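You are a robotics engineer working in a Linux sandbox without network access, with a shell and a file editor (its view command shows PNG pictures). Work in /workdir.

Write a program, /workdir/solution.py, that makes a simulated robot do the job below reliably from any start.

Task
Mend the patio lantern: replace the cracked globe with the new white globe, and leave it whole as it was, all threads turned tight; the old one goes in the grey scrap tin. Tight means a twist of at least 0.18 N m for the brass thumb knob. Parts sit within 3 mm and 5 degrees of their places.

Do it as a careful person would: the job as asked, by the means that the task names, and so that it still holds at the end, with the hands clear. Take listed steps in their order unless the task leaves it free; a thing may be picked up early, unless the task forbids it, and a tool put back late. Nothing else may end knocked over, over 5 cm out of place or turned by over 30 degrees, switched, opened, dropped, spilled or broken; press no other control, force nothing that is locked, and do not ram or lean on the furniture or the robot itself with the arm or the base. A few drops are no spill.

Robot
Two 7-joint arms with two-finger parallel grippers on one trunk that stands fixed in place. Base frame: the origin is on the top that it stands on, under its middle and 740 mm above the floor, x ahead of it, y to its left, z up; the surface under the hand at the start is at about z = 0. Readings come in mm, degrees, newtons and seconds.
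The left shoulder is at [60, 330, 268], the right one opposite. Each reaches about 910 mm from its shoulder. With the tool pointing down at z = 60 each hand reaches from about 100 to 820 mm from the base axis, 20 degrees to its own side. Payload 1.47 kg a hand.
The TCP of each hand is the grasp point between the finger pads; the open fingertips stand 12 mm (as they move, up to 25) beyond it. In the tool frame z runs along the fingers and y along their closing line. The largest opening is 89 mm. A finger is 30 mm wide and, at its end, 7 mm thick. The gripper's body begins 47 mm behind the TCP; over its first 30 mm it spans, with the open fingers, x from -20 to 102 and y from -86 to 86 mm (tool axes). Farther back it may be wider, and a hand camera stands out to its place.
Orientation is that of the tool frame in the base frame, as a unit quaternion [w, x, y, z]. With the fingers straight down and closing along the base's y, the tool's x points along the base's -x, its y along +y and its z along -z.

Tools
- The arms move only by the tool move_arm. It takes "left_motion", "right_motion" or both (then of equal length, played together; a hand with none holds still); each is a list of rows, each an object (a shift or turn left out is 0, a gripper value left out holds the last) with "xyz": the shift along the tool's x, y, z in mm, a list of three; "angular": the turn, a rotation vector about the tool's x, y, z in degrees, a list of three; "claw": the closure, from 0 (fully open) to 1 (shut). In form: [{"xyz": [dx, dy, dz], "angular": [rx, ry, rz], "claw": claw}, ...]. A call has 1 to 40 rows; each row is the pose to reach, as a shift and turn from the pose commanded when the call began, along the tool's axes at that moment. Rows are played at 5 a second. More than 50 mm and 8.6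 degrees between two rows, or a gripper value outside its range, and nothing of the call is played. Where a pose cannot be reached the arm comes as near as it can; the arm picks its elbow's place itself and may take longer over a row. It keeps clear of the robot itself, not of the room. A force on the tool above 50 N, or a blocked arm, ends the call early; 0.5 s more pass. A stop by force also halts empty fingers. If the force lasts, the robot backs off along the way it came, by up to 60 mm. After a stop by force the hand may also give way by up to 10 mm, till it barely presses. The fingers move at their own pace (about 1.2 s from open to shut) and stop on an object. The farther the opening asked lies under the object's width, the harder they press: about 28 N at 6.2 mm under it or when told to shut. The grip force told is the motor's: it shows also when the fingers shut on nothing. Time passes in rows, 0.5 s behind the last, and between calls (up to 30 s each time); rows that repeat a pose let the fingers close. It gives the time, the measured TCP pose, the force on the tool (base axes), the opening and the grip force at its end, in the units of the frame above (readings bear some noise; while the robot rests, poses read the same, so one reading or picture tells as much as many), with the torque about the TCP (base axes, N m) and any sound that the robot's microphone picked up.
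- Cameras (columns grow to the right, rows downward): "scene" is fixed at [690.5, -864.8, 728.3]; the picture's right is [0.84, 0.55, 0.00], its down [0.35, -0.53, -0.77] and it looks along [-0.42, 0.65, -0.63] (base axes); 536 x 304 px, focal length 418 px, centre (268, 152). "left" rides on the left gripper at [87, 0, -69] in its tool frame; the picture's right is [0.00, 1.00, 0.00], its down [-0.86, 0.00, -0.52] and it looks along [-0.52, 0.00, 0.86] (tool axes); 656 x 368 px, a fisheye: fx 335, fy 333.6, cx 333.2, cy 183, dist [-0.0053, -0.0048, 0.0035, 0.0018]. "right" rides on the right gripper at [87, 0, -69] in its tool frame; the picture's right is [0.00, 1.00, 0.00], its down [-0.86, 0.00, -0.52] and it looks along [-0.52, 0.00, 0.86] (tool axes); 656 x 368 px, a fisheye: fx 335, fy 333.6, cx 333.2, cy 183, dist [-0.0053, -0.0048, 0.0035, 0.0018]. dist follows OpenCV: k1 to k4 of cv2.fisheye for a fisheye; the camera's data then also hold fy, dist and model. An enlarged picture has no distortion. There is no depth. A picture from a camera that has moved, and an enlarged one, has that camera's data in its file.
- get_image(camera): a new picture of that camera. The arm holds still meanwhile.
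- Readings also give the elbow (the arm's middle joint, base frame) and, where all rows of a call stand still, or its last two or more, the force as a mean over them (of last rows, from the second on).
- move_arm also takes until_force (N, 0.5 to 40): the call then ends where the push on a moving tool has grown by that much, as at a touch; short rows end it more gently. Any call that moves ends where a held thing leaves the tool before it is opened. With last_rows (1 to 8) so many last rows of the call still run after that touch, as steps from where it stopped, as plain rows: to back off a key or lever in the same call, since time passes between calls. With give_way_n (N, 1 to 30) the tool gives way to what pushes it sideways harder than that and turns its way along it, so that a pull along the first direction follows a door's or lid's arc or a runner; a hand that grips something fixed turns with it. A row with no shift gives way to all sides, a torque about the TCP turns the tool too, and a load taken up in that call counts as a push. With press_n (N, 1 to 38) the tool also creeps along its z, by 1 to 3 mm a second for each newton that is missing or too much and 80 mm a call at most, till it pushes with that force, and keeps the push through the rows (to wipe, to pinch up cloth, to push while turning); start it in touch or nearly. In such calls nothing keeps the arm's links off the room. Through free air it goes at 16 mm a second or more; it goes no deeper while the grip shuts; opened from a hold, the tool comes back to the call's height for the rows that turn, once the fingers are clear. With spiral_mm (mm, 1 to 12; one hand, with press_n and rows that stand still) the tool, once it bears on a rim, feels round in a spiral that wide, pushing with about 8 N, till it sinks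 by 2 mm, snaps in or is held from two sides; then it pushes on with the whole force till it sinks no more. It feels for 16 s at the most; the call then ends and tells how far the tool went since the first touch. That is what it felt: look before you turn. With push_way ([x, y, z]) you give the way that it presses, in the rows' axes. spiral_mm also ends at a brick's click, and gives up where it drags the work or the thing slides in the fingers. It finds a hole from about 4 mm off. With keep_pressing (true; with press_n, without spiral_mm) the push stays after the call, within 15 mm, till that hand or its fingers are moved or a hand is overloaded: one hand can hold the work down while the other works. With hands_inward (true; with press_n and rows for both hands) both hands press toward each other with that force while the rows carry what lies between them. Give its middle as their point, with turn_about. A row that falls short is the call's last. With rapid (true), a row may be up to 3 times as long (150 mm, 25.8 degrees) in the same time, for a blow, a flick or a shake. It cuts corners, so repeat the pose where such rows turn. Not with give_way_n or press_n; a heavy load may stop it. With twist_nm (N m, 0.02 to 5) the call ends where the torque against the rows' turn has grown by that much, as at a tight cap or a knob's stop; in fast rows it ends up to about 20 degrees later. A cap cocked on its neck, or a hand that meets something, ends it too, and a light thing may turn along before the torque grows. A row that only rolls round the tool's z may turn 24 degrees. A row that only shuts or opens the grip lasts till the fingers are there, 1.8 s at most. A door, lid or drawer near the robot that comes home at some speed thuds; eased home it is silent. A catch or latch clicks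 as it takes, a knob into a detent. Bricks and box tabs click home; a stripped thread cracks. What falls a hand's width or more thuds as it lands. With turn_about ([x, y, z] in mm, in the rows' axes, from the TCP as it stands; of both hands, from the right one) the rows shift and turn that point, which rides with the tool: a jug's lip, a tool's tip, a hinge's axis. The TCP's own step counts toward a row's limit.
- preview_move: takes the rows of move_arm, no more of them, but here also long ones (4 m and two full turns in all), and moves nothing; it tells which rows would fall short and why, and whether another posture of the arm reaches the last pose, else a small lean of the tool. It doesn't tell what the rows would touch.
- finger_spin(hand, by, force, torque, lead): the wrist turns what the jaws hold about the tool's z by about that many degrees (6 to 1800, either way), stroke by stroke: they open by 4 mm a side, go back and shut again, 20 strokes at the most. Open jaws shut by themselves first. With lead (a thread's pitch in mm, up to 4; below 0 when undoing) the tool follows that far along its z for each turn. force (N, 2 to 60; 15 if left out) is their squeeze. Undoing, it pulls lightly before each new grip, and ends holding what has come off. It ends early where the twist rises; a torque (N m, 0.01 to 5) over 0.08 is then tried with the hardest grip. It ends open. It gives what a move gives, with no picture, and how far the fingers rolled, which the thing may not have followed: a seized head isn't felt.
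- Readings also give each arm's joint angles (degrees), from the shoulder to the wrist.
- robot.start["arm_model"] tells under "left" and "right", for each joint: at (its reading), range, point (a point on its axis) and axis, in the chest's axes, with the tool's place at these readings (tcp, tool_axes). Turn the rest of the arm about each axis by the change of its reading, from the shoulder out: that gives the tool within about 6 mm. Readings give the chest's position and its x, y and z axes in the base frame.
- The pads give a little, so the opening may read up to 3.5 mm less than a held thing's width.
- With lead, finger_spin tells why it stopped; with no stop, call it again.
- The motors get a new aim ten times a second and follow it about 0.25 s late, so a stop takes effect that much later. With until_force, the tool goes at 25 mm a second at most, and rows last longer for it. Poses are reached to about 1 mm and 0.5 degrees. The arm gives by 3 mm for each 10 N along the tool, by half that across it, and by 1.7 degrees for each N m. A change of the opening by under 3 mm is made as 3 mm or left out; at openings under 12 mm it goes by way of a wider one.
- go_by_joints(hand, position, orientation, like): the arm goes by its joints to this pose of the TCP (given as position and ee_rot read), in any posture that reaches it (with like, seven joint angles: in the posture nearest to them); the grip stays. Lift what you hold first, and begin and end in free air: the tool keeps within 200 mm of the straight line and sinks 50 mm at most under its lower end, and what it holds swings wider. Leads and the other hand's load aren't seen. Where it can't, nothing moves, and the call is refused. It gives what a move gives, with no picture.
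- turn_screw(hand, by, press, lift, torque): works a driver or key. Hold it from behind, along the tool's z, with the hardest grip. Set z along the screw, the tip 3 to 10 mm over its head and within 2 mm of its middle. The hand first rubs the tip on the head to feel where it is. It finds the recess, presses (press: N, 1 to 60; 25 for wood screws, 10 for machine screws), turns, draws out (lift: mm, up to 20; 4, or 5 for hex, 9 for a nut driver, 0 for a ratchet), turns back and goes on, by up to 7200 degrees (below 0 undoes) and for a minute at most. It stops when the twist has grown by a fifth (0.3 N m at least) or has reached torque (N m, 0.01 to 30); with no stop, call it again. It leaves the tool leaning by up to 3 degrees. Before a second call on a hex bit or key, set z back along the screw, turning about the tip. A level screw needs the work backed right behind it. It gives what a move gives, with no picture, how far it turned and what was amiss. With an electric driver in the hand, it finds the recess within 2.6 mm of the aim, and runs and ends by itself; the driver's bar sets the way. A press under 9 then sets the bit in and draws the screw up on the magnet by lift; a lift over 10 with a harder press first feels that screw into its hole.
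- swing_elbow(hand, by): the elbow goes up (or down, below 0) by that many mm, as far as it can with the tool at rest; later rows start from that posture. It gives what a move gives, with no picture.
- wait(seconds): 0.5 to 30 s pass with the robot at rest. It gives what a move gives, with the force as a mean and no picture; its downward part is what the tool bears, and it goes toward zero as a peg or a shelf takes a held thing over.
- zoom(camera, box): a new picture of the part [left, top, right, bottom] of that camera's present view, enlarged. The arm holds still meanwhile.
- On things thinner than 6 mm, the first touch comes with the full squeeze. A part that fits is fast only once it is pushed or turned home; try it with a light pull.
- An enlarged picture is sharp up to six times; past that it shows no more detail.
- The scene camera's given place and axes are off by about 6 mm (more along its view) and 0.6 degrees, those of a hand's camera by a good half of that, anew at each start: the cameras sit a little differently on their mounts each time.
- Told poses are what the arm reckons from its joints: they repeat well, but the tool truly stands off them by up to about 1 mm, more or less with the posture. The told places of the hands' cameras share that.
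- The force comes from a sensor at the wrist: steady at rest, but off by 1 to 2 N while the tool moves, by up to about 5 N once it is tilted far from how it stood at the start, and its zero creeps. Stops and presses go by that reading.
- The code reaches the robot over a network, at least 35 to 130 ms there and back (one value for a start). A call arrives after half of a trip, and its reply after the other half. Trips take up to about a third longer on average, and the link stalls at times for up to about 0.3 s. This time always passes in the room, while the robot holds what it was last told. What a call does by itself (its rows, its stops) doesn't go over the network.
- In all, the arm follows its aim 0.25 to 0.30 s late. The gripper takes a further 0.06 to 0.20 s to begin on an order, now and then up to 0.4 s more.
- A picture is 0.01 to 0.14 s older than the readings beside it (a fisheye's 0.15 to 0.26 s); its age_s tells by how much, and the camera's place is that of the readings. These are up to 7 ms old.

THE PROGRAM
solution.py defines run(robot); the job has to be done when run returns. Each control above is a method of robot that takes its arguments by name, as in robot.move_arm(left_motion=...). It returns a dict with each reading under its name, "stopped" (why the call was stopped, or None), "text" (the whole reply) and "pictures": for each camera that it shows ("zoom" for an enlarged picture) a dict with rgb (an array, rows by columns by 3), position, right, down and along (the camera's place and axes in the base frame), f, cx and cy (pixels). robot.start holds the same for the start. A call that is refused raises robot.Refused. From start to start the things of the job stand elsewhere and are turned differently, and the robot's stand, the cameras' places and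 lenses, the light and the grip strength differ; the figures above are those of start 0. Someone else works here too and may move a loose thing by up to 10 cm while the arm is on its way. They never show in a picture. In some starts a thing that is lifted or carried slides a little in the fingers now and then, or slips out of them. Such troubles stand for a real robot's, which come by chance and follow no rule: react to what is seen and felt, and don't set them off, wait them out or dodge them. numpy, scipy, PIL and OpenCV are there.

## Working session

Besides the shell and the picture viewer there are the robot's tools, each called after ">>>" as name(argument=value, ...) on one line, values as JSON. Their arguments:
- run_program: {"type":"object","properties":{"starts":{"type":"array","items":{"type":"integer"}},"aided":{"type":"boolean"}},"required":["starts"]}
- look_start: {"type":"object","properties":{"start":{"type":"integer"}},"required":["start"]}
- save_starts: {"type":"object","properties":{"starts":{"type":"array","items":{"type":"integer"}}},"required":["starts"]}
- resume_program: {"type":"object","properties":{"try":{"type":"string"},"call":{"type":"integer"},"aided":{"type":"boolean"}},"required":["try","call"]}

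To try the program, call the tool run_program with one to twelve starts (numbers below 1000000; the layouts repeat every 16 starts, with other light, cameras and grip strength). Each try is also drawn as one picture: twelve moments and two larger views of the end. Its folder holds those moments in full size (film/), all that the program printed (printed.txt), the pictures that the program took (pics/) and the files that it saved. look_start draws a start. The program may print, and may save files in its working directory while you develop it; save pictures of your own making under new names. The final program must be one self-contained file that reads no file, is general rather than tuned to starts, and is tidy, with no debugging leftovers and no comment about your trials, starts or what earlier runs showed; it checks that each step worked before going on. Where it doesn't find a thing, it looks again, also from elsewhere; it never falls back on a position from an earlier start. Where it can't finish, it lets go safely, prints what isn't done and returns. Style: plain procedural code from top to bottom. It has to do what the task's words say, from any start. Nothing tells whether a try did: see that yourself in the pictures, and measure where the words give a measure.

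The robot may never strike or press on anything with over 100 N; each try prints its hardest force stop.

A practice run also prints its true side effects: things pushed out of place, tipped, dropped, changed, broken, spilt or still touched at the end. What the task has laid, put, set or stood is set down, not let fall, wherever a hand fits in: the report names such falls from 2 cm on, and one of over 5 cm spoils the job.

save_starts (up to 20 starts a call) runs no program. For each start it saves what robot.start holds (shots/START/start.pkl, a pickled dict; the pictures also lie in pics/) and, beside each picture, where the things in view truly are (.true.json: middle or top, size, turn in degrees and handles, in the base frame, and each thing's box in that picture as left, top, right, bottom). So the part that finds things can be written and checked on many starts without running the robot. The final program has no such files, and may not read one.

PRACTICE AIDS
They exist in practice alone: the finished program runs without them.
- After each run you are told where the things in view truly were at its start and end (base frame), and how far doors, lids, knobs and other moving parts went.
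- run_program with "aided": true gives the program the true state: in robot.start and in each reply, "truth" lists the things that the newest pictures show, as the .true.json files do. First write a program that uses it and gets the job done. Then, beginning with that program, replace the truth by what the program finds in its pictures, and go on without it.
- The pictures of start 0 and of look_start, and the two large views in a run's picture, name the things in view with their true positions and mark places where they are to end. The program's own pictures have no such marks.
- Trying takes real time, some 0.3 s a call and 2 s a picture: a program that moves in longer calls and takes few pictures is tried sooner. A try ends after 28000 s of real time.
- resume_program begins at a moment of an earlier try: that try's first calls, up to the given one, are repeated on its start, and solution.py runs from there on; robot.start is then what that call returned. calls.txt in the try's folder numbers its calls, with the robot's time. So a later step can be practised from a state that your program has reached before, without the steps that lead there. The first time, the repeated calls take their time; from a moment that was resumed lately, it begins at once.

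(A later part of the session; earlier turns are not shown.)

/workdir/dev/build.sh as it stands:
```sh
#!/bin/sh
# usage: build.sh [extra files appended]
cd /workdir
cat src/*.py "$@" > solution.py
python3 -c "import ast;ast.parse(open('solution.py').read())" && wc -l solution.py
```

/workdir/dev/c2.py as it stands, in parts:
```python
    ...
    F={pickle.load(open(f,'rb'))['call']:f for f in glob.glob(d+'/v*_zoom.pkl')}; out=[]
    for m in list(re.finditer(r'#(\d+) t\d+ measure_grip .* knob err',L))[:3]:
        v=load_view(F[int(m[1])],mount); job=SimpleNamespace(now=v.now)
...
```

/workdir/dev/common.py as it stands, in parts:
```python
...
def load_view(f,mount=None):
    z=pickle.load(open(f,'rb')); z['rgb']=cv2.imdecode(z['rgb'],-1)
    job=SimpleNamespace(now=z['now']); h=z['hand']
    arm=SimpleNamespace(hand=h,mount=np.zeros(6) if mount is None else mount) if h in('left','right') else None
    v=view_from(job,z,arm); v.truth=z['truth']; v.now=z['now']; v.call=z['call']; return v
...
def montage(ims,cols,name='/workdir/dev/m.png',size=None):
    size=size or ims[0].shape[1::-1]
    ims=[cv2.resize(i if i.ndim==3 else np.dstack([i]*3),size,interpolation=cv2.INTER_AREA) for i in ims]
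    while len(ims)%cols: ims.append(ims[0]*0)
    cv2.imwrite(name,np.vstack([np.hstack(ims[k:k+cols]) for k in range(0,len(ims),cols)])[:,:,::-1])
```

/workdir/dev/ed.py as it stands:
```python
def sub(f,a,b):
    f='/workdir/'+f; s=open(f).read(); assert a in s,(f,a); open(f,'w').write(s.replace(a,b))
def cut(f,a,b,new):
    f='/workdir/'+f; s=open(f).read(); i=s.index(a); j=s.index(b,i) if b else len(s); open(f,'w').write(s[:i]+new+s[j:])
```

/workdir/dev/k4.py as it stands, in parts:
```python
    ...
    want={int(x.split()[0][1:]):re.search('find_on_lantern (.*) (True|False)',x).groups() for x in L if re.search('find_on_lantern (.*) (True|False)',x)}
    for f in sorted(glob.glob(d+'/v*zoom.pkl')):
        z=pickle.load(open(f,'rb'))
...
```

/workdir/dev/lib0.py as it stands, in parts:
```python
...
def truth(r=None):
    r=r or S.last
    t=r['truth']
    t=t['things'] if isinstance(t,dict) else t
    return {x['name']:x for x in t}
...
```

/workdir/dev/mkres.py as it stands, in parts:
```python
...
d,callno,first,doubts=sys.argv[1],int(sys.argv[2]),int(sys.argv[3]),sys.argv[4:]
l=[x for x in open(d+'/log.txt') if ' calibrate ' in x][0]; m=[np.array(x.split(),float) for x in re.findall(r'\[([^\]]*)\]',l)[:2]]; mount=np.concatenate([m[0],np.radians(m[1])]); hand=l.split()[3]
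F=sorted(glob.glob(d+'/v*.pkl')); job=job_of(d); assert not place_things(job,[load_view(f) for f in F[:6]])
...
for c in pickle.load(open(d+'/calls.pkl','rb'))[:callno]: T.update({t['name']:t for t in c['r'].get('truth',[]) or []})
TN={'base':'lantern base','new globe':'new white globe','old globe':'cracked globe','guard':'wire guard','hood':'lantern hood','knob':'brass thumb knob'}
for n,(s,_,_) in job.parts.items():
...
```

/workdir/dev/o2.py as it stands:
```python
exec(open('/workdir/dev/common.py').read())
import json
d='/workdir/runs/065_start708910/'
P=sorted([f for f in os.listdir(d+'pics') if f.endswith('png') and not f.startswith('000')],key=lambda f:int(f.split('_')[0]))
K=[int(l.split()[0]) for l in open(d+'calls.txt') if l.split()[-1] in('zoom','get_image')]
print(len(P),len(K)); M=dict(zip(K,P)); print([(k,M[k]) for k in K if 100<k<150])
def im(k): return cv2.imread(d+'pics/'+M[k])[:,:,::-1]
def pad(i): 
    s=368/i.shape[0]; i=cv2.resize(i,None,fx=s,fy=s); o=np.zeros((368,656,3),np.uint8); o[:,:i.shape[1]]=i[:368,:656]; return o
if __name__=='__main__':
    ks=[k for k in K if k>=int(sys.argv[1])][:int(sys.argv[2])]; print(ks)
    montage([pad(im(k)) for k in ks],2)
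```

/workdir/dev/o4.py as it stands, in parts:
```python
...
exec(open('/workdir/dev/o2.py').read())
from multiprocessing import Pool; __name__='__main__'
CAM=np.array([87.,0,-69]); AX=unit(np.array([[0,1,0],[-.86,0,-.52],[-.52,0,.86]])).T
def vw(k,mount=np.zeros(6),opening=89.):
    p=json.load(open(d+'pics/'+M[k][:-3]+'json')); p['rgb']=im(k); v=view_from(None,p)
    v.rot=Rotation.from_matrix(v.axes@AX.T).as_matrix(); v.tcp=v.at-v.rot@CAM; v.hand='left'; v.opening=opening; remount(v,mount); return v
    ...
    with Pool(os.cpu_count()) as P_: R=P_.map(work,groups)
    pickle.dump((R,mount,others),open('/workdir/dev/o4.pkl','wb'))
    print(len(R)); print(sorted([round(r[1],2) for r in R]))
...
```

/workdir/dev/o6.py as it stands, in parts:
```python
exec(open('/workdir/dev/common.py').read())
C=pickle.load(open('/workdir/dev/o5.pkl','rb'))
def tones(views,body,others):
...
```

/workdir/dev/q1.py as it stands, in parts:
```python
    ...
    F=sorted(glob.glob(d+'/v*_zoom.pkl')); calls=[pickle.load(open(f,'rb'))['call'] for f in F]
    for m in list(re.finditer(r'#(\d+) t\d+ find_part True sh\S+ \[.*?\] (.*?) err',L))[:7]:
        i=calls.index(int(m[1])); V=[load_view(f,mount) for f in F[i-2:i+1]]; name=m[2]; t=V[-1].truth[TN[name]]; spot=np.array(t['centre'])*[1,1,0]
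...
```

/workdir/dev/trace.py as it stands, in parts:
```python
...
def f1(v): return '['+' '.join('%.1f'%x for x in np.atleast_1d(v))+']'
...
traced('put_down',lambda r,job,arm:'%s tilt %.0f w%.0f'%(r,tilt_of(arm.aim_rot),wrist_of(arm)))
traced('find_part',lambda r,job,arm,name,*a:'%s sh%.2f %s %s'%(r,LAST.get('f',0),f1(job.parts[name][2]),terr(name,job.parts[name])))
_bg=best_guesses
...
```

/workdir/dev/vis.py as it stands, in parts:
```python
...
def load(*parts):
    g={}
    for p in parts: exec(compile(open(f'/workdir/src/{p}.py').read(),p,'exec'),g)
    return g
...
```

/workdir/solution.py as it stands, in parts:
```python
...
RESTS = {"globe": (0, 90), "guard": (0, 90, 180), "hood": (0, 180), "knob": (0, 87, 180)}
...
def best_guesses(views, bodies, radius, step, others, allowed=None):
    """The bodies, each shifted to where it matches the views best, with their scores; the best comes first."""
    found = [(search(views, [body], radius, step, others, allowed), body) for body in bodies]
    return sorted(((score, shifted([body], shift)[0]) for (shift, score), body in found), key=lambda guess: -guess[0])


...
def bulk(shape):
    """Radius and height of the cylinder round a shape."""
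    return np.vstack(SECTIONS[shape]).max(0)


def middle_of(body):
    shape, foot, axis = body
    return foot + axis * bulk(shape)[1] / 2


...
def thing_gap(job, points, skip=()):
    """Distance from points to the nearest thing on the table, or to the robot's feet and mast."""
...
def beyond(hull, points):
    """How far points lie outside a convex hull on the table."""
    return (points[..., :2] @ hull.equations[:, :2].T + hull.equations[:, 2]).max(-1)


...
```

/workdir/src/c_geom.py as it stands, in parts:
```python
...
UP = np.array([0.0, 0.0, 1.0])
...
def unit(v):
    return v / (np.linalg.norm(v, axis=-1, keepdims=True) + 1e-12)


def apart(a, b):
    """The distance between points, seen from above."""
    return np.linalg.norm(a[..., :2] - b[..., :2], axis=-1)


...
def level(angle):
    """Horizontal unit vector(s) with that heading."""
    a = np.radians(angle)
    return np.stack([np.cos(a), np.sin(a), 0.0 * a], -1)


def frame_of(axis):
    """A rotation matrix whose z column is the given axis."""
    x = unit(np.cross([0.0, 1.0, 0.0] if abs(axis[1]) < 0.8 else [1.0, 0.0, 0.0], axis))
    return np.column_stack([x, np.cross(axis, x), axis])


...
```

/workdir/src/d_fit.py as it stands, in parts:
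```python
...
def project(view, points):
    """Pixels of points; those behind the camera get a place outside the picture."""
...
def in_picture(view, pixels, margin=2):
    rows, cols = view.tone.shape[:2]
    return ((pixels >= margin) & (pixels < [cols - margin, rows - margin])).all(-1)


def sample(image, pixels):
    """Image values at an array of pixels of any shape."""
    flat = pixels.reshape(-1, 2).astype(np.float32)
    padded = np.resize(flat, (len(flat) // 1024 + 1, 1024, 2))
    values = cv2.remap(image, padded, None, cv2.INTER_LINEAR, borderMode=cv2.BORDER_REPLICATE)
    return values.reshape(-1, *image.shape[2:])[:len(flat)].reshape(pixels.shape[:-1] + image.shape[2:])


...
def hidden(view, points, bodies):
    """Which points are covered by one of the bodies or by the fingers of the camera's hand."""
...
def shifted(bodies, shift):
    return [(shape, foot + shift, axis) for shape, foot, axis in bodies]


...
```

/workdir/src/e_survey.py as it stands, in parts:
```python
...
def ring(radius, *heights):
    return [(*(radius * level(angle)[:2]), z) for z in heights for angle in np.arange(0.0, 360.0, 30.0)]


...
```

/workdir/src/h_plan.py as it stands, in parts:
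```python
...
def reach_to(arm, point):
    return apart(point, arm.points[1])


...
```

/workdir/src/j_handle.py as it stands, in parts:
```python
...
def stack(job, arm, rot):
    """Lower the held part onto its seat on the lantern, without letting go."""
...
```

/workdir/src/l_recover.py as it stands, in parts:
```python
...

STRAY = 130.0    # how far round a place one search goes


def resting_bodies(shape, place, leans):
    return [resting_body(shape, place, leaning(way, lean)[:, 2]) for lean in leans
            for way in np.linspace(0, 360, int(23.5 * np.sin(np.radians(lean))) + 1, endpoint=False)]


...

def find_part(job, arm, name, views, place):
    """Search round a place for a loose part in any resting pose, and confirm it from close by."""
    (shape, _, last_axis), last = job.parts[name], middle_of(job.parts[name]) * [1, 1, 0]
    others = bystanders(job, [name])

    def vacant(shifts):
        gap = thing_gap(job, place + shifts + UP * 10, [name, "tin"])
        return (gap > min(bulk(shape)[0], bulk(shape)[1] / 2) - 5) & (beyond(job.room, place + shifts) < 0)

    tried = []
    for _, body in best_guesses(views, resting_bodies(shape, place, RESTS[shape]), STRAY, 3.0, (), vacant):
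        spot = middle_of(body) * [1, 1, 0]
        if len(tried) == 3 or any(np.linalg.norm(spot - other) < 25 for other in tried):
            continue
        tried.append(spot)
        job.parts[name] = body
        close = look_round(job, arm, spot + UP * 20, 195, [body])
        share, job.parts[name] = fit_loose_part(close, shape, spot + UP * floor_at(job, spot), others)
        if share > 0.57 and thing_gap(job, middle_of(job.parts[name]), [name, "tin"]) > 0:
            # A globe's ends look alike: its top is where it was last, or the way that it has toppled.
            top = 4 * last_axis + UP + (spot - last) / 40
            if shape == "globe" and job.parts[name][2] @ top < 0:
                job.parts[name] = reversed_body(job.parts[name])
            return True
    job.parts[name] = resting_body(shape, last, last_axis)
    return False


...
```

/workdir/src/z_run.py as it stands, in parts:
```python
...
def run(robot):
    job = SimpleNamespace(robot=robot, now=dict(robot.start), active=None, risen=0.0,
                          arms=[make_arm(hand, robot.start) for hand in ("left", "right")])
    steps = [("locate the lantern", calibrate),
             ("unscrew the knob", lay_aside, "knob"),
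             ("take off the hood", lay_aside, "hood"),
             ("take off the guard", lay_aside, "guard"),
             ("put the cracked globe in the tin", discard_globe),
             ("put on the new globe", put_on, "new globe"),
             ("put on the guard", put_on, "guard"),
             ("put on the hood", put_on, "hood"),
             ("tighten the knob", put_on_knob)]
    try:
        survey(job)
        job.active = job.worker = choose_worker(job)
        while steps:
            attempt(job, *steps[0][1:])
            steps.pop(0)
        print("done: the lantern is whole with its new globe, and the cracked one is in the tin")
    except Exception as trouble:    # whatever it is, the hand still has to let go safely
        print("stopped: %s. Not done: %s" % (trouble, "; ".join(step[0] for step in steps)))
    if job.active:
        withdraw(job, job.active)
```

View /workdir/dev/m.png

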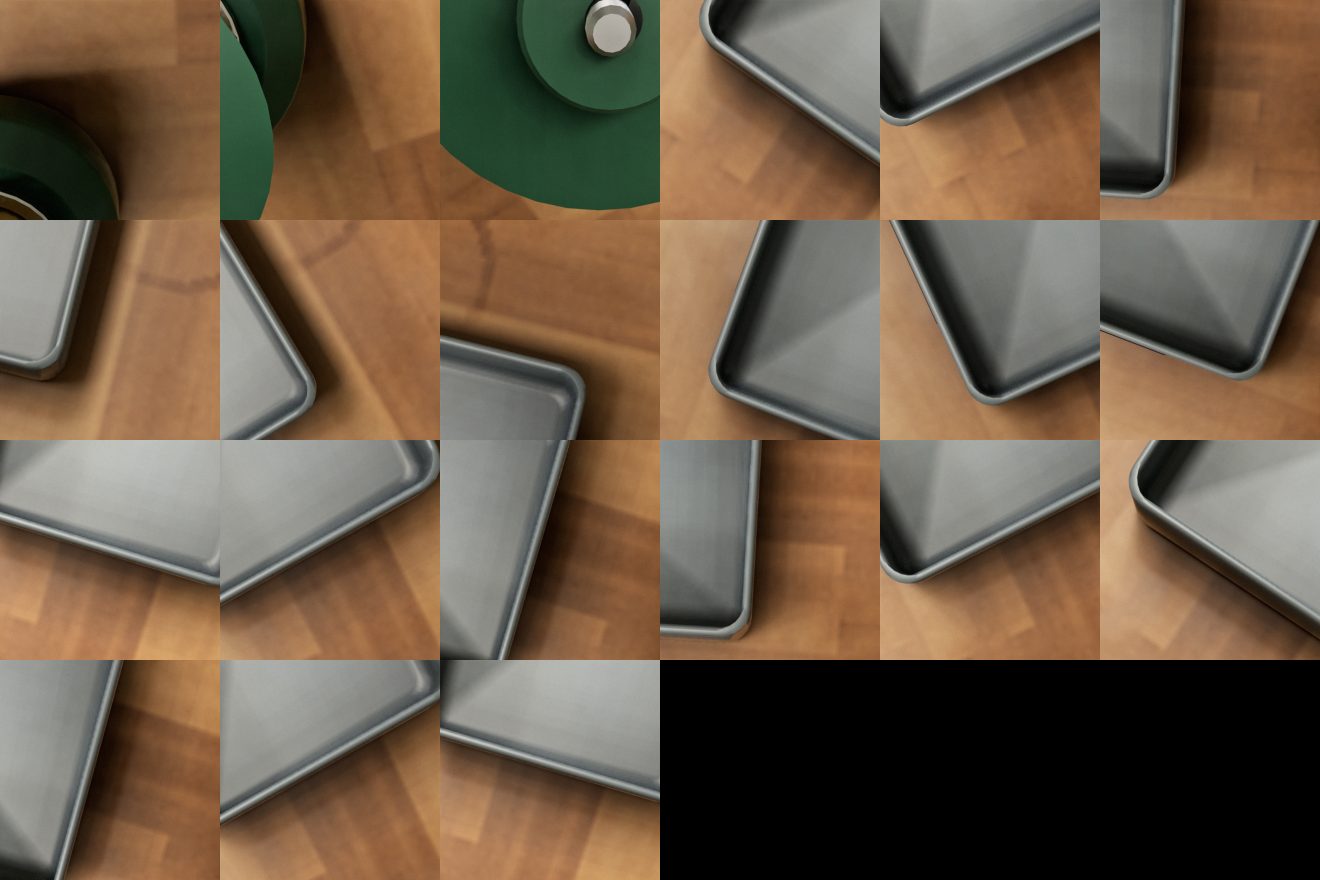

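```bash
cd /workdir; rm -f dev/o5.pkl; cat > dev/o5.py <<'EOF'
import sys; sys.argv=sys.argv[:1]; __name__='x'
src=open('/workdir/dev/o4.py').read(); exec(src[:src.index('Z=[k')].replace("__name__='__main__'","pass"))
import re
R,mount,others=pickle.load(open('/workdir/dev/o4.pkl','rb'))
def cases():
  for ks,sh,b in R:
    if sh>.45: yield (0,'%s sh%.2f'%(ks[0],sh),[vw(k,mount) for k in ks],b,others)
  for f in sorted(glob.glob('/workdir/runs/0[3-6]*/log.txt')):
    dd=os.path.dirname(f); L=open(f).read().split('\n'); hits=[l for l in L if 'find_part True' in l and ' knob err' in l]
    cal=[x for x in L if ' calibrate ' in x and 'RAISED' not in x]
    if not hits or not cal: continue
    m=[np.array(x.split(),float) for x in re.findall(r'\[([^\]]*)\]',cal[0])[:2]]; mt=np.concatenate([m[0],np.radians(m[1])])
    V=[(pickle.load(open(g,'rb'))['call'],g) for g in sorted(glob.glob(dd+'/v*zoom.pkl'))]
    for l in hits:
        n=int(l.split()[0][1:]); vs=[load_view(g,mt) for c,g in [x for x in V if n-14<x[0]<=n][-3:]]
        ax,err=[np.array(x.split(),float) for x in re.findall(r'\[([^\]]*)\]',l)[:2]]; ax=unit(ax); T=vs[-1].truth
        c=np.array(T['brass thumb knob']['centre'])+err; B=np.array(T['lantern base']['centre'])*[1,1,0]
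        oth=[('base',B,UP)]+([('hood',B+UP*121,UP)] if 'lantern hood' in T and T['lantern hood']['centre'][2]>100 else [])
        yield (int(np.linalg.norm(err)<6),'%s #%d %s'%(dd[14:],n,l.split()[4]),vs,('knob',c-ax*9.5,ax),oth)
def tones(views,body,others):
    shape,foot,axis=body; pts=foot+np.array(ring(10,4,9,14)+ring(5,4,9,14))@frame_of(axis).T
    out=[]
    for v in views:
        px=project(v,pts); ok=in_picture(v,px)&~hidden(v,pts,others); out.append(sample(v.tone,px)[ok])
    return np.vstack(out)
if __name__=='x':
  ims=[]; OUT=[]
  for t,n,vs,b,o in cases():
    T=tones(vs,b,o); W=np.median(np.vstack([v.tone[::8,::8].reshape(-1,3) for v in vs]),0); OUT.append((t,n,T,W))
    if t: ims.append(cv2.resize(vs[len(ims)%len(vs)].rgb,(146,146),interpolation=cv2.INTER_AREA))
  pickle.dump(OUT,open('/workdir/dev/o5.pkl','wb')); montage(ims[::2][:36],9,size=(146,146))
  for t,n,T,W in OUT:
    if len(T): print(t,n,len(T),'gb %.2f rg %.2f L %.1f sd %.2f | %.2f %.2f'%(np.median(T[:,1]-T[:,2]),np.median(T[:,0]-T[:,1]),np.median(T.mean(1)),T.mean(1).std(),W[1]-W[2],W[0]-W[1]))
EOF
python3 dev/o5.py | sed 's/_start/ /'
```

```text
601 601
[(113, '138_zoom.png'), (126, '153_zoom.png'), (142, '171_left.png'), (144, '173_left.png'), (146, '176_left.png'), (148, '178_zoom.png')]
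0 160 sh0.61 18 gb 0.39 rg 0.30 L 3.6 sd 0.15 | 0.35 -0.34
0 305 sh0.81 57 gb 0.30 rg 0.29 L 3.4 sd 0.16 | 0.33 -0.30
0 338 sh0.65 31 gb 0.40 rg 0.36 L 3.6 sd 0.14 | 0.33 -0.28
0 374 sh0.63 5 gb 0.36 rg 0.04 L 4.4 sd 0.05 | 0.30 0.28
0 386 sh0.47 32 gb 0.31 rg -0.42 L 4.4 sd 0.13 | 0.28 -0.04
0 392 sh0.56 4 gb 0.42 rg 0.17 L 4.1 sd 0.04 | 0.31 -0.14
0 422 sh0.59 4 gb 0.41 rg 0.11 L 4.1 sd 0.03 | 0.32 -0.06
0 462 sh0.58 105 gb 0.09 rg 0.12 L 3.2 sd 0.22 | 0.35 0.34
0 488 sh0.57 216 gb 0.26 rg 0.29 L 4.4 sd 0.45 | 0.26 0.21
0 515 sh0.52 216 gb 0.24 rg 0.25 L 4.3 sd 0.39 | 0.20 0.20
0 530 sh0.45 216 gb 0.04 rg -0.02 L 4.7 sd 0.45 | 0.17 0.11
0 616 sh0.66 216 gb 0.11 rg 0.03 L 4.3 sd 0.44 | 0.31 0.28
0 655 sh0.57 216 gb 0.06 rg -0.02 L 4.3 sd 0.45 | 0.16 0.04
0 682 sh0.47 216 gb 0.03 rg -0.01 L 4.6 sd 0.56 | 0.21 0.21
0 690 sh0.52 216 gb 0.25 rg 0.26 L 4.3 sd 0.42 | 0.18 0.19
0 698 sh0.47 216 gb 0.02 rg -0.01 L 5.0 sd 0.26 | 0.29 0.24
0 760 sh0.49 216 gb 0.26 rg 0.26 L 4.2 sd 0.42 | 0.30 0.26
0 784 sh0.48 216 gb 0.12 rg 0.04 L 4.6 sd 0.51 | 0.28 0.28
0 792 sh0.63 216 gb 0.24 rg 0.26 L 4.4 sd 0.55 | 0.24 0.15
0 820 sh0.51 216 gb 0.26 rg 0.26 L 4.3 sd 0.42 | 0.19 0.20
0 851 sh0.48 216 gb 0.38 rg 0.29 L 4.3 sd 0.51 | 0.24 0.21
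0 857 sh0.65 216 gb 0.25 rg 0.28 L 4.3 sd 0.53 | 0.26 0.17
0 892 sh0.54 216 gb 0.03 rg -0.01 L 4.7 sd 0.42 | 0.15 0.06
0 899 sh0.48 216 gb 0.04 rg -0.02 L 4.6 sd 0.52 | 0.12 0.05
0 911 sh0.45 216 gb 0.05 rg -0.03 L 3.9 sd 0.50 | 0.22 0.17
0 919 sh0.47 216 gb 0.03 rg -0.02 L 4.7 sd 0.39 | 0.16 0.16
0 953 sh0.58 216 gb 0.29 rg 0.30 L 4.4 sd 0.43 | 0.27 0.22
0 1001 sh0.46 216 gb 0.06 rg 0.03 L 5.4 sd 0.26 | 0.23 0.22
0 1094 sh0.63 17 gb 0.35 rg 0.35 L 3.6 sd 0.08 | 0.33 -0.27
0 1120 sh0.60 45 gb 0.18 rg 0.26 L 3.5 sd 0.11 | 0.36 0.32
0 1126 sh0.58 4 gb 0.16 rg 0.27 L 3.4 sd 0.06 | 0.34 0.32
0 1132 sh0.58 114 gb 0.07 rg 0.11 L 3.2 sd 0.32 | 0.33 0.34
0 1144 sh0.46 216 gb 0.22 rg 0.04 L 4.3 sd 0.71 | 0.37 0.31
0 1150 sh0.56 22 gb 0.15 rg 0.28 L 3.4 sd 0.19 | 0.36 0.31
0 1156 sh0.57 111 gb 0.06 rg 0.11 L 3.2 sd 0.19 | 0.36 0.35
0 1207 sh0.46 216 gb 0.07 rg -0.00 L 5.4 sd 0.33 | 0.05 -0.01
1 030 11 #332 sh0.95 216 gb 1.00 rg 0.29 L 4.5 sd 0.45 | 0.43 0.33
0 030 2052 #384 sh0.51 216 gb 0.24 rg -0.11 L 3.9 sd 0.66 | 0.31 0.30
0 030 2052 #408 sh0.51 216 gb 0.23 rg -0.04 L 4.8 sd 0.28 | 0.28 0.28
0 030 7 #407 sh0.54 216 gb 0.28 rg 0.27 L 4.5 sd 0.38 | 0.30 0.24
0 030 7 #460 sh0.50 216 gb 0.29 rg 0.23 L 5.0 sd 0.24 | 0.15 0.18
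1 032 9 #146 sh0.94 216 gb 0.89 rg 0.30 L 4.5 sd 0.36 | 0.36 0.29
1 033 0 #564 sh0.92 216 gb 0.98 rg 0.28 L 4.5 sd 0.46 | 0.33 0.27
1 033 0 #603 sh0.90 216 gb 0.98 rg 0.28 L 4.5 sd 0.47 | 0.34 0.29
1 033 0 #650 sh0.99 216 gb 0.95 rg 0.32 L 4.4 sd 0.53 | 0.40 0.31
1 033 0 #677 sh0.89 216 gb 0.94 rg 0.30 L 4.4 sd 0.49 | 0.34 0.29
1 033 0 #717 sh0.89 216 gb 0.98 rg 0.28 L 4.6 sd 0.44 | 0.34 0.30
1 033 0 #743 sh0.90 216 gb 0.98 rg 0.28 L 4.5 sd 0.45 | 0.35 0.29
1 034 15 #146 sh0.90 216 gb 0.97 rg 0.29 L 4.5 sd 0.44 | 0.33 0.26
1 049 70002 #278 sh0.98 216 gb 0.97 rg 0.35 L 4.4 sd 0.44 | 0.42 0.34
1 049 70002 #308 sh0.87 216 gb 1.00 rg 0.34 L 4.5 sd 0.37 | 0.40 0.36
1 049 70002 #334 sh0.90 216 gb 1.01 rg 0.35 L 4.4 sd 0.32 | 0.42 0.36
1 053 11 #179 sh0.74 214 gb 1.02 rg 0.31 L 4.4 sd 0.34 | 0.36 0.25
1 053 11 #231 sh0.70 216 gb 1.03 rg 0.31 L 4.4 sd 0.19 | 0.37 0.29
1 053 11 #253 sh0.78 216 gb 1.02 rg 0.32 L 4.3 sd 0.23 | 0.36 0.29
1 053 11 #312 sh0.80 144 gb 1.00 rg 0.31 L 4.3 sd 0.49 | 0.36 0.21
1 053 14 #159 sh0.98 216 gb 1.01 rg 0.34 L 4.7 sd 0.47 | 0.44 0.35
1 053 14 #198 sh0.90 144 gb 1.04 rg 0.36 L 4.4 sd 0.44 | 0.35 0.20
1 053 14 #255 sh0.86 216 gb 0.90 rg 0.27 L 4.6 sd 0.60 | 0.37 0.31
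1 053 14 #282 sh0.91 216 gb 0.96 rg 0.33 L 4.7 sd 0.53 | 0.42 0.34
1 053 14 #307 sh0.95 216 gb 1.02 rg 0.35 L 4.6 sd 0.40 | 0.42 0.35
1 053 2 #177 sh0.87 144 gb 0.91 rg 0.32 L 4.5 sd 0.57 | 0.29 0.16
1 053 2 #238 sh0.87 216 gb 0.98 rg 0.32 L 4.4 sd 0.30 | 0.29 0.29
1 053 2 #293 sh0.81 144 gb 0.89 rg 0.32 L 4.5 sd 0.52 | 0.29 -0.22
1 053 4 #184 sh0.81 144 gb 0.95 rg 0.30 L 4.1 sd 0.46 | 0.33 -0.01
1 053 4 #239 sh0.86 147 gb 0.98 rg 0.31 L 4.1 sd 0.35 | 0.35 0.11
1 053 4 #266 sh0.85 216 gb 1.00 rg 0.32 L 4.3 sd 0.43 | 0.38 0.28
1 053 4 #290 sh0.93 216 gb 1.00 rg 0.31 L 4.4 sd 0.40 | 0.38 0.29
1 053 4 #315 sh0.92 216 gb 0.99 rg 0.31 L 4.3 sd 0.46 | 0.38 0.29
1 053 4 #370 sh0.84 144 gb 0.98 rg 0.32 L 4.1 sd 0.32 | 0.33 0.15
1 053 4 #396 sh0.83 216 gb 0.97 rg 0.32 L 4.1 sd 0.44 | 0.40 0.30
1 053 7 #173 sh0.76 144 gb 0.96 rg 0.34 L 4.4 sd 0.52 | 0.37 -0.21
1 053 7 #229 sh0.91 216 gb 0.90 rg 0.25 L 4.7 sd 0.60 | 0.37 0.29
1 053 7 #252 sh0.83 216 gb 0.99 rg 0.30 L 4.7 sd 0.47 | 0.40 0.26
1 053 7 #279 sh0.91 216 gb 0.99 rg 0.30 L 4.7 sd 0.46 | 0.40 0.27
1 053 9 #166 sh0.87 216 gb 0.86 rg 0.28 L 4.6 sd 0.49 | 0.35 0.28
1 053 9 #216 sh0.82 216 gb 0.95 rg 0.31 L 4.1 sd 0.37 | 0.34 0.28
1 053 9 #242 sh0.90 216 gb 0.91 rg 0.31 L 4.3 sd 0.45 | 0.32 0.27
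1 053 9 #267 sh0.85 216 gb 0.92 rg 0.30 L 4.3 sd 0.46 | 0.30 0.29
1 053 9 #321 sh0.79 153 gb 0.96 rg 0.30 L 4.2 sd 0.38 | 0.32 0.22
1 053 9 #347 sh0.82 216 gb 0.93 rg 0.29 L 4.5 sd 0.38 | 0.29 0.28
1 053 9 #372 sh0.83 216 gb 0.94 rg 0.30 L 4.4 sd 0.47 | 0.30 0.28
1 054 2112 #422 sh1.00 216 gb 1.00 rg 0.33 L 4.6 sd 0.44 | 0.38 0.32
1 056 2108 #344 sh0.98 216 gb 0.99 rg 0.30 L 4.6 sd 0.47 | 0.40 0.32
1 061 2132 #394 sh0.98 216 gb 0.97 rg 0.32 L 4.6 sd 0.44 | 0.34 0.32
0 061 2132 #419 sh1.01 216 gb 0.89 rg 0.28 L 4.8 sd 0.61 | 0.36 0.31
1 061 2132 #447 sh0.88 216 gb 0.93 rg 0.34 L 4.4 sd 0.48 | 0.35 0.30
1 061 2137 #326 sh0.85 216 gb 0.98 rg 0.32 L 4.5 sd 0.42 | 0.34 0.31
1 061 2140 #464 sh0.83 216 gb 0.99 rg 0.30 L 4.6 sd 0.46 | 0.40 0.34
1 062 2146 #166 sh0.94 144 gb 0.95 rg 0.35 L 4.6 sd 0.51 | 0.31 0.12
1 062 2146 #227 sh0.86 216 gb 1.04 rg 0.37 L 4.4 sd 0.31 | 0.35 0.33
1 062 2146 #282 sh0.92 175 gb 0.93 rg 0.31 L 4.9 sd 0.50 | 0.34 0.29
1 062 2146 #308 sh0.85 216 gb 0.95 rg 0.36 L 4.5 sd 0.44 | 0.39 0.34
1 062 2149 #172 sh0.88 216 gb 0.99 rg 0.32 L 4.5 sd 0.47 | 0.41 0.36
1 062 2149 #219 sh0.77 144 gb 1.03 rg 0.36 L 4.2 sd 0.17 | 0.37 0.24
1 062 2149 #283 sh0.84 144 gb 1.03 rg 0.36 L 4.2 sd 0.25 | 0.35 0.15
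1 062 2149 #567 sh0.99 216 gb 0.99 rg 0.32 L 4.6 sd 0.45 | 0.40 0.35
1 062 2153 #172 sh0.88 174 gb 1.04 rg 0.36 L 4.2 sd 0.35 | 0.41 0.20
1 062 2153 #199 sh0.88 216 gb 1.01 rg 0.35 L 4.4 sd 0.45 | 0.40 0.32
1 062 2153 #250 sh0.90 176 gb 1.02 rg 0.36 L 4.2 sd 0.37 | 0.41 0.22
1 063 2130 #405 sh0.95 216 gb 0.98 rg 0.31 L 4.5 sd 0.45 | 0.43 0.31
```

```bash
cd /workdir; cat > dev/o7.py <<'EOF'
exec(open('/workdir/dev/common.py').read())
import re
def brass_share(views, places):
    points = places[..., None, :] + np.array(ring(7, 10))
    pixels = [project(view, points) for view in views]
    brass = [(sample(view.tone[..., 1] - view.tone[..., 2], p) > 0.62) & in_picture(view, p) for view, p in zip(views, pixels)]
    return np.mean(brass, axis=(0, -1))
A=[];B=[];Cc=[]
for f in sorted(glob.glob('/workdir/runs/0[3-6]*/log.txt')):
    dd=os.path.dirname(f); L=open(f).read().split('\n'); hits=[l for l in L if 'find_part True' in l and ' knob err' in l]
    cal=[x for x in L if ' calibrate ' in x and 'RAISED' not in x]
    if not hits or not cal: continue
    m=[np.array(x.split(),float) for x in re.findall(r'\[([^\]]*)\]',cal[0])[:2]]; mt=np.concatenate([m[0],np.radians(m[1])])
    V=[(pickle.load(open(g,'rb'))['call'],g) for g in sorted(glob.glob(dd+'/v*.pkl'))]
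    for l in hits:
        n=int(l.split()[0][1:]); err=np.array(re.findall(r'\[([^\]]*)\]',l)[1].split(),float)
        if np.linalg.norm(err)>6: continue
        wide=[load_view(g,mt) for c,g in [x for x in V if x[0]<=n and 'zoom' not in x[1]][-3:]]
        close=[load_view(g,mt) for c,g in [x for x in V if n-14<x[0]<=n and 'zoom' in x[1]][-3:]]
        c=(np.array(close[-1].truth['brass thumb knob']['centre'])+err)*[1,1,0]
        sp=np.arange(-130,131,3.); S=c+np.stack(np.meshgrid(sp,sp,[0.]),-1).reshape(-1,3); far=apart(S,c)>30
        A.append(brass_share(wide,c)); B.append(brass_share(close,c)); Cc.append((brass_share(wide,S)[far]>.15).mean())
np.set_printoptions(precision=2)
print('wide',np.sort(A)); print('close',np.sort(B)); print('false area',np.sort(Cc))
EOF
python3 dev/o7.py; cat dev/x_slip.py; for f in runs/0[2-6]*/log.txt; do grep -H -A12 "knob slipped out'" $f | grep -m3 "slipped out'\|guesses\|find_part\|find_on_lantern knob" | cut -c6-150; done | sed 's/_start/ /; s/\/log.txt//' | head -70
```

```text
wide [0.56 0.56 0.58 0.61 0.64 0.67 0.67 0.67 0.67 0.67 0.67 0.67 0.67 0.72 0.72 0.72 0.72 0.72 0.75 0.75 0.78 0.78 0.81 0.81 0.81 0.81 0.81 0.83 0.83 0.83 0.83 0.83 0.83 0.86 0.86 0.86 0.89 0.89 0.89
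 0.89 0.92 0.92 0.94 0.94 0.94 0.94 0.94 0.94 0.94 0.94 0.97 1.   1.   1.   1.   1.   1.   1.   1.   1.  ]
close [0.61 0.64 0.64 0.64 0.64 0.67 0.67 0.67 0.67 0.67 0.67 0.67 0.78 0.81 0.81 0.81 0.81 0.81 0.81 0.81 0.83 0.83 0.86 0.86 0.86 0.86 0.86 0.86 0.86 0.86 0.86 0.89 0.89 0.89 0.89 0.89 0.92 0.92 0.92
 0.94 0.94 0.94 0.94 0.94 0.94 0.97 0.97 0.97 0.97 1.   1.   1.   1.   1.   1.   1.   1.   1.   1.   1.  ]
false area [0.   0.   0.   0.   0.   0.   0.   0.   0.   0.   0.   0.   0.   0.   0.   0.   0.   0.   0.   0.   0.   0.   0.   0.   0.   0.   0.   0.   0.   0.   0.   0.   0.   0.   0.   0.   0.   0.   0.
 0.   0.   0.   0.01 0.01 0.01 0.01 0.01 0.01 0.01 0.01 0.01 0.01 0.01 0.01 0.01 0.01 0.01 0.02 0.02 0.03]

# ---- dev: let parts fall over the lantern
DROPS = {}
def let_fall(job, arm, key, count):
    DROPS[key] = DROPS.get(key, 0) + 1
    if DROPS[key] > count: return
    rng = np.random.default_rng(job.robot.k + int(abs(job.robot.start['left_position'][0]) * 10))
    off, tilt = rng.uniform(1, 6), rng.uniform(0, 7)
    _, foot, _ = held_body(job, arm); rot = turn(level(rng.uniform(0, 360)) * tilt) @ arm.aim_rot
    move(job, arm, np.append(job.parts['base'][1][:2], 156) + level(rng.uniform(0, 360)) * off - rot @ arm.grip[1], rot, stay=1)
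    print('SPOILT', *key, 'off %.1f tilt %.1f' % (off, tilt))
    set_fingers(job, arm, min(arm.width + 14, 89)); move(job, arm, arm.aim + UP * 15); set_fingers(job, arm, 0); check_held(job, arm)
_lift = lift
def lift(job, arm):
    high = held_body(job, arm)[1][2] > 30
    _lift(job, arm)
    if high and DROPS.get((arm.holds, 'on'), 0) == 0: let_fall(job, arm, (arm.holds, 'off'), {'guard': 2, 'old globe': 1}.get(arm.holds, 1))
_line_up = line_up
def line_up(job, arm, rot, height, radius):
    if radius == 16: let_fall(job, arm, (arm.holds, 'on'), 1)
    _line_up(job, arm, rot, height, radius)
_find_part = find_part
def find_part(job, *a):
    r = _find_part(job, *a); DROPS['miss'] = 0 if r else DROPS.get('miss', 0) + 1
    if DROPS['miss'] > 12: raise Failure('dev: search cut short')
    return r
021 11:#126 t193 travel RAISED Mishap('the knob slipped out', 'knob')
021 11-#136 t212 find_part True [-0.0 0.0 1.0] knob err[0.1 -0.6 -0.4] tilt 0.0/0
021 11:#263 t435 travel RAISED Mishap('the knob slipped out', 'knob')
021 15:#284 t426 travel RAISED Mishap('the knob slipped out', 'knob')
021 15-#292 t444 find_part True [-0.8 0.5 0.1] knob err[0.5 -1.5 1.1] tilt 86.3/85
021 15-#306 t476 find_part True [-1.0 -0.2 0.1] knob err[1.4 -1.3 1.2] tilt 86.0/85
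022 14:#366 t820 travel RAISED Mishap('the knob slipped out', 'knob')
022 14-#380 t850 find_part True sh0.97 [0.0 -0.0 1.0] knob err[0.8 1.3 -0.7] tilt 0.0/0
024 0:#182 t293 travel RAISED Mishap('the knob slipped out', 'knob')
024 0-#196 t325 find_part True sh0.88 [0.0 -0.0 1.0] knob err[-0.2 -0.4 -1.4] tilt 0.0/0
024 0-#231 t458 find_part False sh0.23 [0.0 0.0 1.0] guard err[119.2 -220.2 8.5] tilt 0.0/90
027 307:#243 t384 lift RAISED Mishap('the knob slipped out', 'knob')
027 307-   guesses 0.94[247.8 -34.4] 0.60[211.8 -100.4] 0.56[220.8 -145.4]
027 307-#257 t416 find_part True sh0.95 [0.0 -0.0 1.0] knob err[-1.0 0.5 -1.1] tilt 0.0/0
027 309:#127 t205 travel RAISED Mishap('the knob slipped out', 'knob')
027 309-   guesses 0.97[377.1 -258.3] 0.65[368.1 -342.3] 0.64[380.1 -192.3]
027 309-#143 t240 find_part True sh0.91 [0.0 -0.0 -1.0] knob err[-0.5 -6.5 -3.8] tilt 180.0/138
032 0:#399 t758 stack RAISED Mishap('the knob slipped out', 'knob')
032 0-#409 t780 find_on_lantern knob True z145.1 knob err[-1.0 -0.4 -0.3] tilt 24.6/25
032 3:#398 t814 stack RAISED Mishap('the knob slipped out', 'knob')
032 3-#408 t837 find_on_lantern knob True z145.5 knob err[0.5 -0.8 -0.6] tilt 19.4/22
032 7:#404 t770 stack RAISED Mishap('the knob slipped out', 'knob')
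032 7-#408 t780 find_on_lantern knob True z145.9 knob err[0.1 0.3 -0.6] tilt 0.0/0
032 9:#131 t199 travel RAISED Mishap('the knob slipped out', 'knob')
032 9-   guesses 0.75[752.3 -188.3] 0.66[611.3 -290.3] 0.59[596.3 -269.3]
032 9-#146 t232 find_part True sh0.94 [0.0 0.0 1.0] knob err[0.2 -0.9 -0.3] tilt 0.0/174
033 0:#588 t1097 travel RAISED Mishap('the knob slipped out', 'knob')
033 0-   guesses 0.95[408.2 -359.5]
033 0-#603 t1129 find_part True sh0.90 [0.0 0.0 1.0] knob err[-0.6 -0.3 -1.1] tilt 0.0/0
033 14:#318 t572 stack RAISED Mishap('the knob slipped out', 'knob')
033 14-#328 t594 find_on_lantern knob True z146.6 knob err[-1.4 0.9 -0.9] tilt 0.0/0
033 3:#329 t594 stack RAISED Mishap('the knob slipped out', 'knob')
033 3-#333 t604 find_on_lantern knob True z146.9 knob err[0.4 -2.3 0.4] tilt 0.0/0
033 9:#398 t734 stack RAISED Mishap('the knob slipped out', 'knob')
033 9-#408 t756 find_on_lantern knob True z145.8 knob err[-0.0 -0.6 -0.3] tilt 21.1/22
034 15:#130 t201 travel RAISED Mishap('the knob slipped out', 'knob')
034 15-   guesses 0.89[578.0 -119.9] 0.73[641.0 -68.9] 0.62[596.0 -53.9]
034 15-#146 t233 find_part True sh0.90 [-0.8 0.5 0.1] knob err[1.2 -0.5 0.7] tilt 85.5/85
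034 4:#292 t476 stack RAISED Mishap('the knob slipped out', 'knob')
034 4-#296 t485 find_on_lantern knob True z147.1 knob err[-1.2 -0.4 0.6] tilt 0.0/0
034 6:#346 t603 stack RAISED Mishap('the knob slipped out', 'knob')
034 6-#350 t612 find_on_lantern knob True z146.9 knob err[0.6 -1.0 0.4] tilt 0.0/0
049 70002:#264 t441 travel RAISED Mishap('the knob slipped out', 'knob')
049 70002-   guesses 0.96[350.5 223.7] 0.67[434.5 238.7] 0.63[416.5 259.7]
049 70002-#278 t472 find_part True sh0.98 [0.0 -0.0 -1.0] knob err[2.2 0.5 -2.0] tilt 180.0/167
053 11:#238 t438 take_loose RAISED Mishap('the knob slipped out', 'knob')
053 11-   guesses 0.89[301.3 127.8] 0.58[226.3 154.8]
053 11-#253 t474 find_part True sh0.78 [0.9 0.4 0.1] knob err[0.7 -1.3 -1.0] tilt 84.1/85
053 14:#141 t223 travel RAISED Mishap('the knob slipped out', 'knob')
053 14-   guesses 0.92[613.4 313.1]
053 14-#159 t263 find_part True sh0.98 [-0.0 -0.0 1.0] knob err[0.3 1.2 -0.7] tilt 0.0/0
053 4:#275 t506 lower RAISED Mishap('the knob slipped out', 'knob')
053 4-   guesses 0.89[504.6 -9.2] 0.61[540.6 -66.2] 0.58[582.6 -75.2]
053 4-#290 t540 find_part True sh0.93 [-1.0 -0.0 0.1] knob err[-0.7 -0.1 1.0] tilt 85.0/85
053 7:#237 t435 travel RAISED Mishap('the knob slipped out', 'knob')
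053 7-   guesses 0.91[550.0 209.0] 0.60[472.0 212.0] 0.57[448.0 200.0]
053 7-#252 t472 find_part True sh0.83 [0.0 -0.0 1.0] knob err[0.9 0.2 -1.0] tilt 0.0/0
053 9:#149 t227 travel RAISED Mishap('the knob slipped out', 'knob')
053 9-   guesses 1.00[597.8 -226.6] 0.66[612.8 -277.6]
053 9-#166 t265 find_part True sh0.87 [0.0 -0.0 1.0] knob err[0.2 -0.5 -0.0] tilt 0.0/180
054 2106:#347 t596 stack RAISED Mishap('the knob slipped out', 'knob')
054 2106-#358 t618 find_on_lantern knob False z170.9 knob err[-33.4 -734.3 907.4] tilt 3.2/88
054 2106-   guesses 0.00[609.6 -420.3]
054 2111:#556 t1187 stack RAISED Mishap('the knob slipped out', 'knob')
054 2111-#561 t1196 find_on_lantern knob True z146.2 knob err[-1.1 0.4 -0.3] tilt 0.0/0
054 2112:#334 t593 stack RAISED Mishap('the knob slipped out', 'knob')
054 2112-#345 t616 find_on_lantern knob False z171.1 knob err[125.3 -145.0 170.6] tilt 3.7/0
054 2112-   guesses 0.00[382.3 -584.0]
054 2115:#399 t764 stack RAISED Mishap('the knob slipped out', 'knob')
054 2115-#404 t774 find_on_lantern knob True z146.1 knob err[0.3 -0.4 -0.4] tilt 0.0/0
```

```bash
cd /workdir; python3 - <<'EOF'
exec(open('/workdir/dev/ed.py').read())
f='src/l_recover.py'
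sub(f,'''def find_part(job, arm, name, views, place):''','''def has_colour(views, shape, points):
    """Whether the colour at points suits a shape. The knob is so small that only its brass tells it from other edges."""
    if shape != "knob":
        return True
    pixels = [project(view, points[..., None, :] + np.array(ring(7, 0))) for view in views]
    brass = [(sample(view.tone[..., 1] - view.tone[..., 2], p) > BRASS) & in_picture(view, p)
             for view, p in zip(views, pixels)]
    return sum(seen.mean(-1) for seen in brass) > 0.2 * len(views)


def find_part(job, arm, name, views, place):''')
sub(f,'''    def vacant(shifts):
        gap = thing_gap(job, place + shifts + UP * 10, [name, "tin"])
        return (gap > min(bulk(shape)[0], bulk(shape)[1] / 2) - 5) & (beyond(job.room, place + shifts) < 0)

    tried = []
    for _, body in best_guesses(views, resting_bodies(shape, place, RESTS[shape]), STRAY, 3.0, (), vacant):
        spot = middle_of(body) * [1, 1, 0]
        if len(tried) == 3 or any(np.linalg.norm(spot - other) < 25 for other in tried):
            continue
''','''    def possible(shifts):
        points = place + shifts + UP * 10
        vacant = thing_gap(job, points, [name, "tin"]) > min(bulk(shape)[0], bulk(shape)[1] / 2) - 5
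        return vacant & (beyond(job.room, points) < 0) & has_colour(views, shape, points)

    tried = []
    for score, body in best_guesses(views, resting_bodies(shape, place, RESTS[shape]), STRAY, 3.0, (), possible):
        spot = middle_of(body) * [1, 1, 0]
        if not score or len(tried) == 3 or any(np.linalg.norm(spot - other) < 25 for other in tried):
            continue
''')
sub(f,'''        if share > 0.57 and thing_gap(job, middle_of(job.parts[name]), [name, "tin"]) > 0:
''','''        middle = middle_of(job.parts[name])
        if share > 0.57 and thing_gap(job, middle, [name, "tin"]) > 0 and has_colour(close, shape, middle):
''')
sub(f,'''STRAY = 130.0    # how far round a place one search goes
''','''STRAY = 130.0    # how far round a place one search goes
BRASS = 0.62     # log of green over blue, above which a pixel is yellower than wood
''')
sub(f,'The knob is so small that only its brass tells it from other edges.','The small knob is told from other edges by its brass.')
EOF
sh dev/build.sh; awk 'length>120' solution.py; cat dev/x_hem.py
```

```text
1940 solution.py

# ---- dev: lay parts on their sides against the lantern's base
HEM = [('knob', 'knob'), ('knob', 'knob'), ('knob', 'knob'), ('guard', 'guard'), ('guard', 'new globe')]
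def hem(job, name, done):
    if done: return
    done.append(1)
    rng = np.random.default_rng(job.robot.k + int(abs(job.robot.start['left_position'][0]) * 10)); arm = job.worker
    take_turn(job, arm)
    shape, foot, axis = job.parts[name]; L = job.parts['base'][1]; width, height, depth, _ = GRIPS[shape]; op = min(width + 20, 89)
    r, h = bulk(shape); lean = 87 if shape == 'knob' else 90; D = 48 + np.hypot(r, h / 2) + 45
    # bearings from which it can be pushed
    bear_ = np.arange(0, 360, 15.0); prot = tool_down(bear_, -20)
    c = sum(pose_cost(job, arm, L + level(bear_) * d + UP * 34, prot, 0.0, [name, 'base'] + parts_on_lantern(job)) for d in (90, D + 60)) + 99 * (abs(wrap(bear_ - azimuth_of(arm, L))) > 125)
    c += 99 * (thing_gap(job, L + level(bear_) * D + UP * 10, [name] + parts_on_lantern(job)) < r + 30) + 99 * np.array([apart(GRID[job.table], L + level(x) * (D + 20)).min() > 25 for x in bear_])
    opts = []
    for slant in (-25.0, lean - 35.0):
        rots = tool_down(azimuth_of(arm, foot) + WRISTS, slant); tcps = foot + UP * height - depth * rots[..., 2]
        tcps[:, 2] = np.maximum(tcps[:, 2], 2 + tip_drop(rots, width))
        pc = pose_cost(job, arm, tcps, rots, op, [name]) + (WRISTS / 150) ** 2; k = pc.argmin()
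        if pc[k] > 5: continue
        tilt = slant - np.sign(slant) * lean
        for b in bear_[c < 3]:
            spot = L + level(b) * D; lrots = tool_down(azimuth_of(arm, spot) + WRISTS, tilt)
            lc = pose_cost(job, arm, spot + UP * r - (depth + 5) * lrots[..., 2] + UP * 8, lrots, op, [name])
            opts += [(tcps[k], rots[k], b, spot, lr) for lr, x, w in zip(lrots, lc, WRISTS) if x < 3 and abs(wrap(azimuth_of(arm, spot) + w - b + 90) % 180 - 90) >= 20]
    if not opts: print('SPOILT nothing', name); return
    tcp, rot, b, spot, lrot = opts[rng.integers(len(opts))]
    if name == 'new globe': look_over(job, arm, foot + UP * 30, 195); locate(job, arm, name, 16); tcp = tcp + job.parts[name][1] - foot
    travel(job, arm, np.append(tcp[:2], height_over(job, name, rot, op)), rot, op); move(job, arm, tcp + UP * 4, mm=5); settle(job, arm, tcp, rot)
    grasp(job, arm, name); move(job, arm, arm.aim + UP * 35); check_held(job, arm)
    set_down(job, arm, spot, lrot)
    ax = job.parts[name][2]; out = level(b); ext = h / 2 * abs(ax @ out) + r * np.sqrt(1 - (ax @ out) ** 2)
    rot = tool_down(b, -20); z = tip_drop(rot, 0) + (4 if shape == 'knob' else r - 12)
    travel(job, arm, L + out * (D + ext + 40) + UP * 120, rot, 0.01); move(job, arm, L + out * (D + ext + 40) + UP * z, mm=10)
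    move(job, arm, L + out * (48 + 2 * min(ext, r) + 23) + UP * z, mm=2); move(job, arm, arm.aim + out * 25, mm=5); move(job, arm, arm.aim + UP * 130)
    look(job, arm); t = TRUTH[TN[name]]; tb = TRUTH['lantern base']
    print('SPOILT', name, 'way %.0f dist %.1f tilt %s' % (wrap(heading(ax) - b), apart(np.array(t['centre']), np.array(tb['centre'])), t.get('tilt')), 'base off', f1(np.array(tb['centre'][:2]) - L[:2]), tb['yaw'])
    job.parts[name] = resting_body(shape, L + out * 70, UP)
    raise Mishap('laid on purpose', name)
_attempt = attempt
def attempt(job, step, *a):
    _attempt(job, step, *a)
    for after, name in HEM:
        if step is lay_aside and a == (after,):
            _attempt(job, hem, name, []); tb = TRUTH['lantern base']; print('SPOILT over', name, f1(tb['centre'][:2]), tb['yaw'])
```

```bash
cd /workdir; sed "s/^HEM = .*/HEM = [('knob', 'knob'), ('knob', 'knob')]/" dev/x_hem.py > dev/x_far.py; cat >> dev/x_far.py <<'EOF'
_attempt2 = attempt
def attempt(job, step, *a):
    if step is put_on_knob:
        rng = np.random.default_rng(job.robot.k); p = job.parts['knob'][1]
        for _ in range(500):
            s = level(rng.uniform(0, 360)) * rng.uniform(300, 400)
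            if beyond(job.room, p + s) < -60 and 230 < reach_to(job.worker, p + s) < 700 and (p + s)[0] > 120 and thing_gap(job, (p + s) * [1, 1, 0] + UP * 20) > 60:
                job.parts['knob'] = shifted([job.parts['knob']], s)[0]; print('SPOILT knob', f1(s)); break
    return _attempt2(job, step, *a)
EOF
sh dev/build.sh dev/trace.py dev/x_far.py dev/wrap.py
```

```text
2101 solution.py
```

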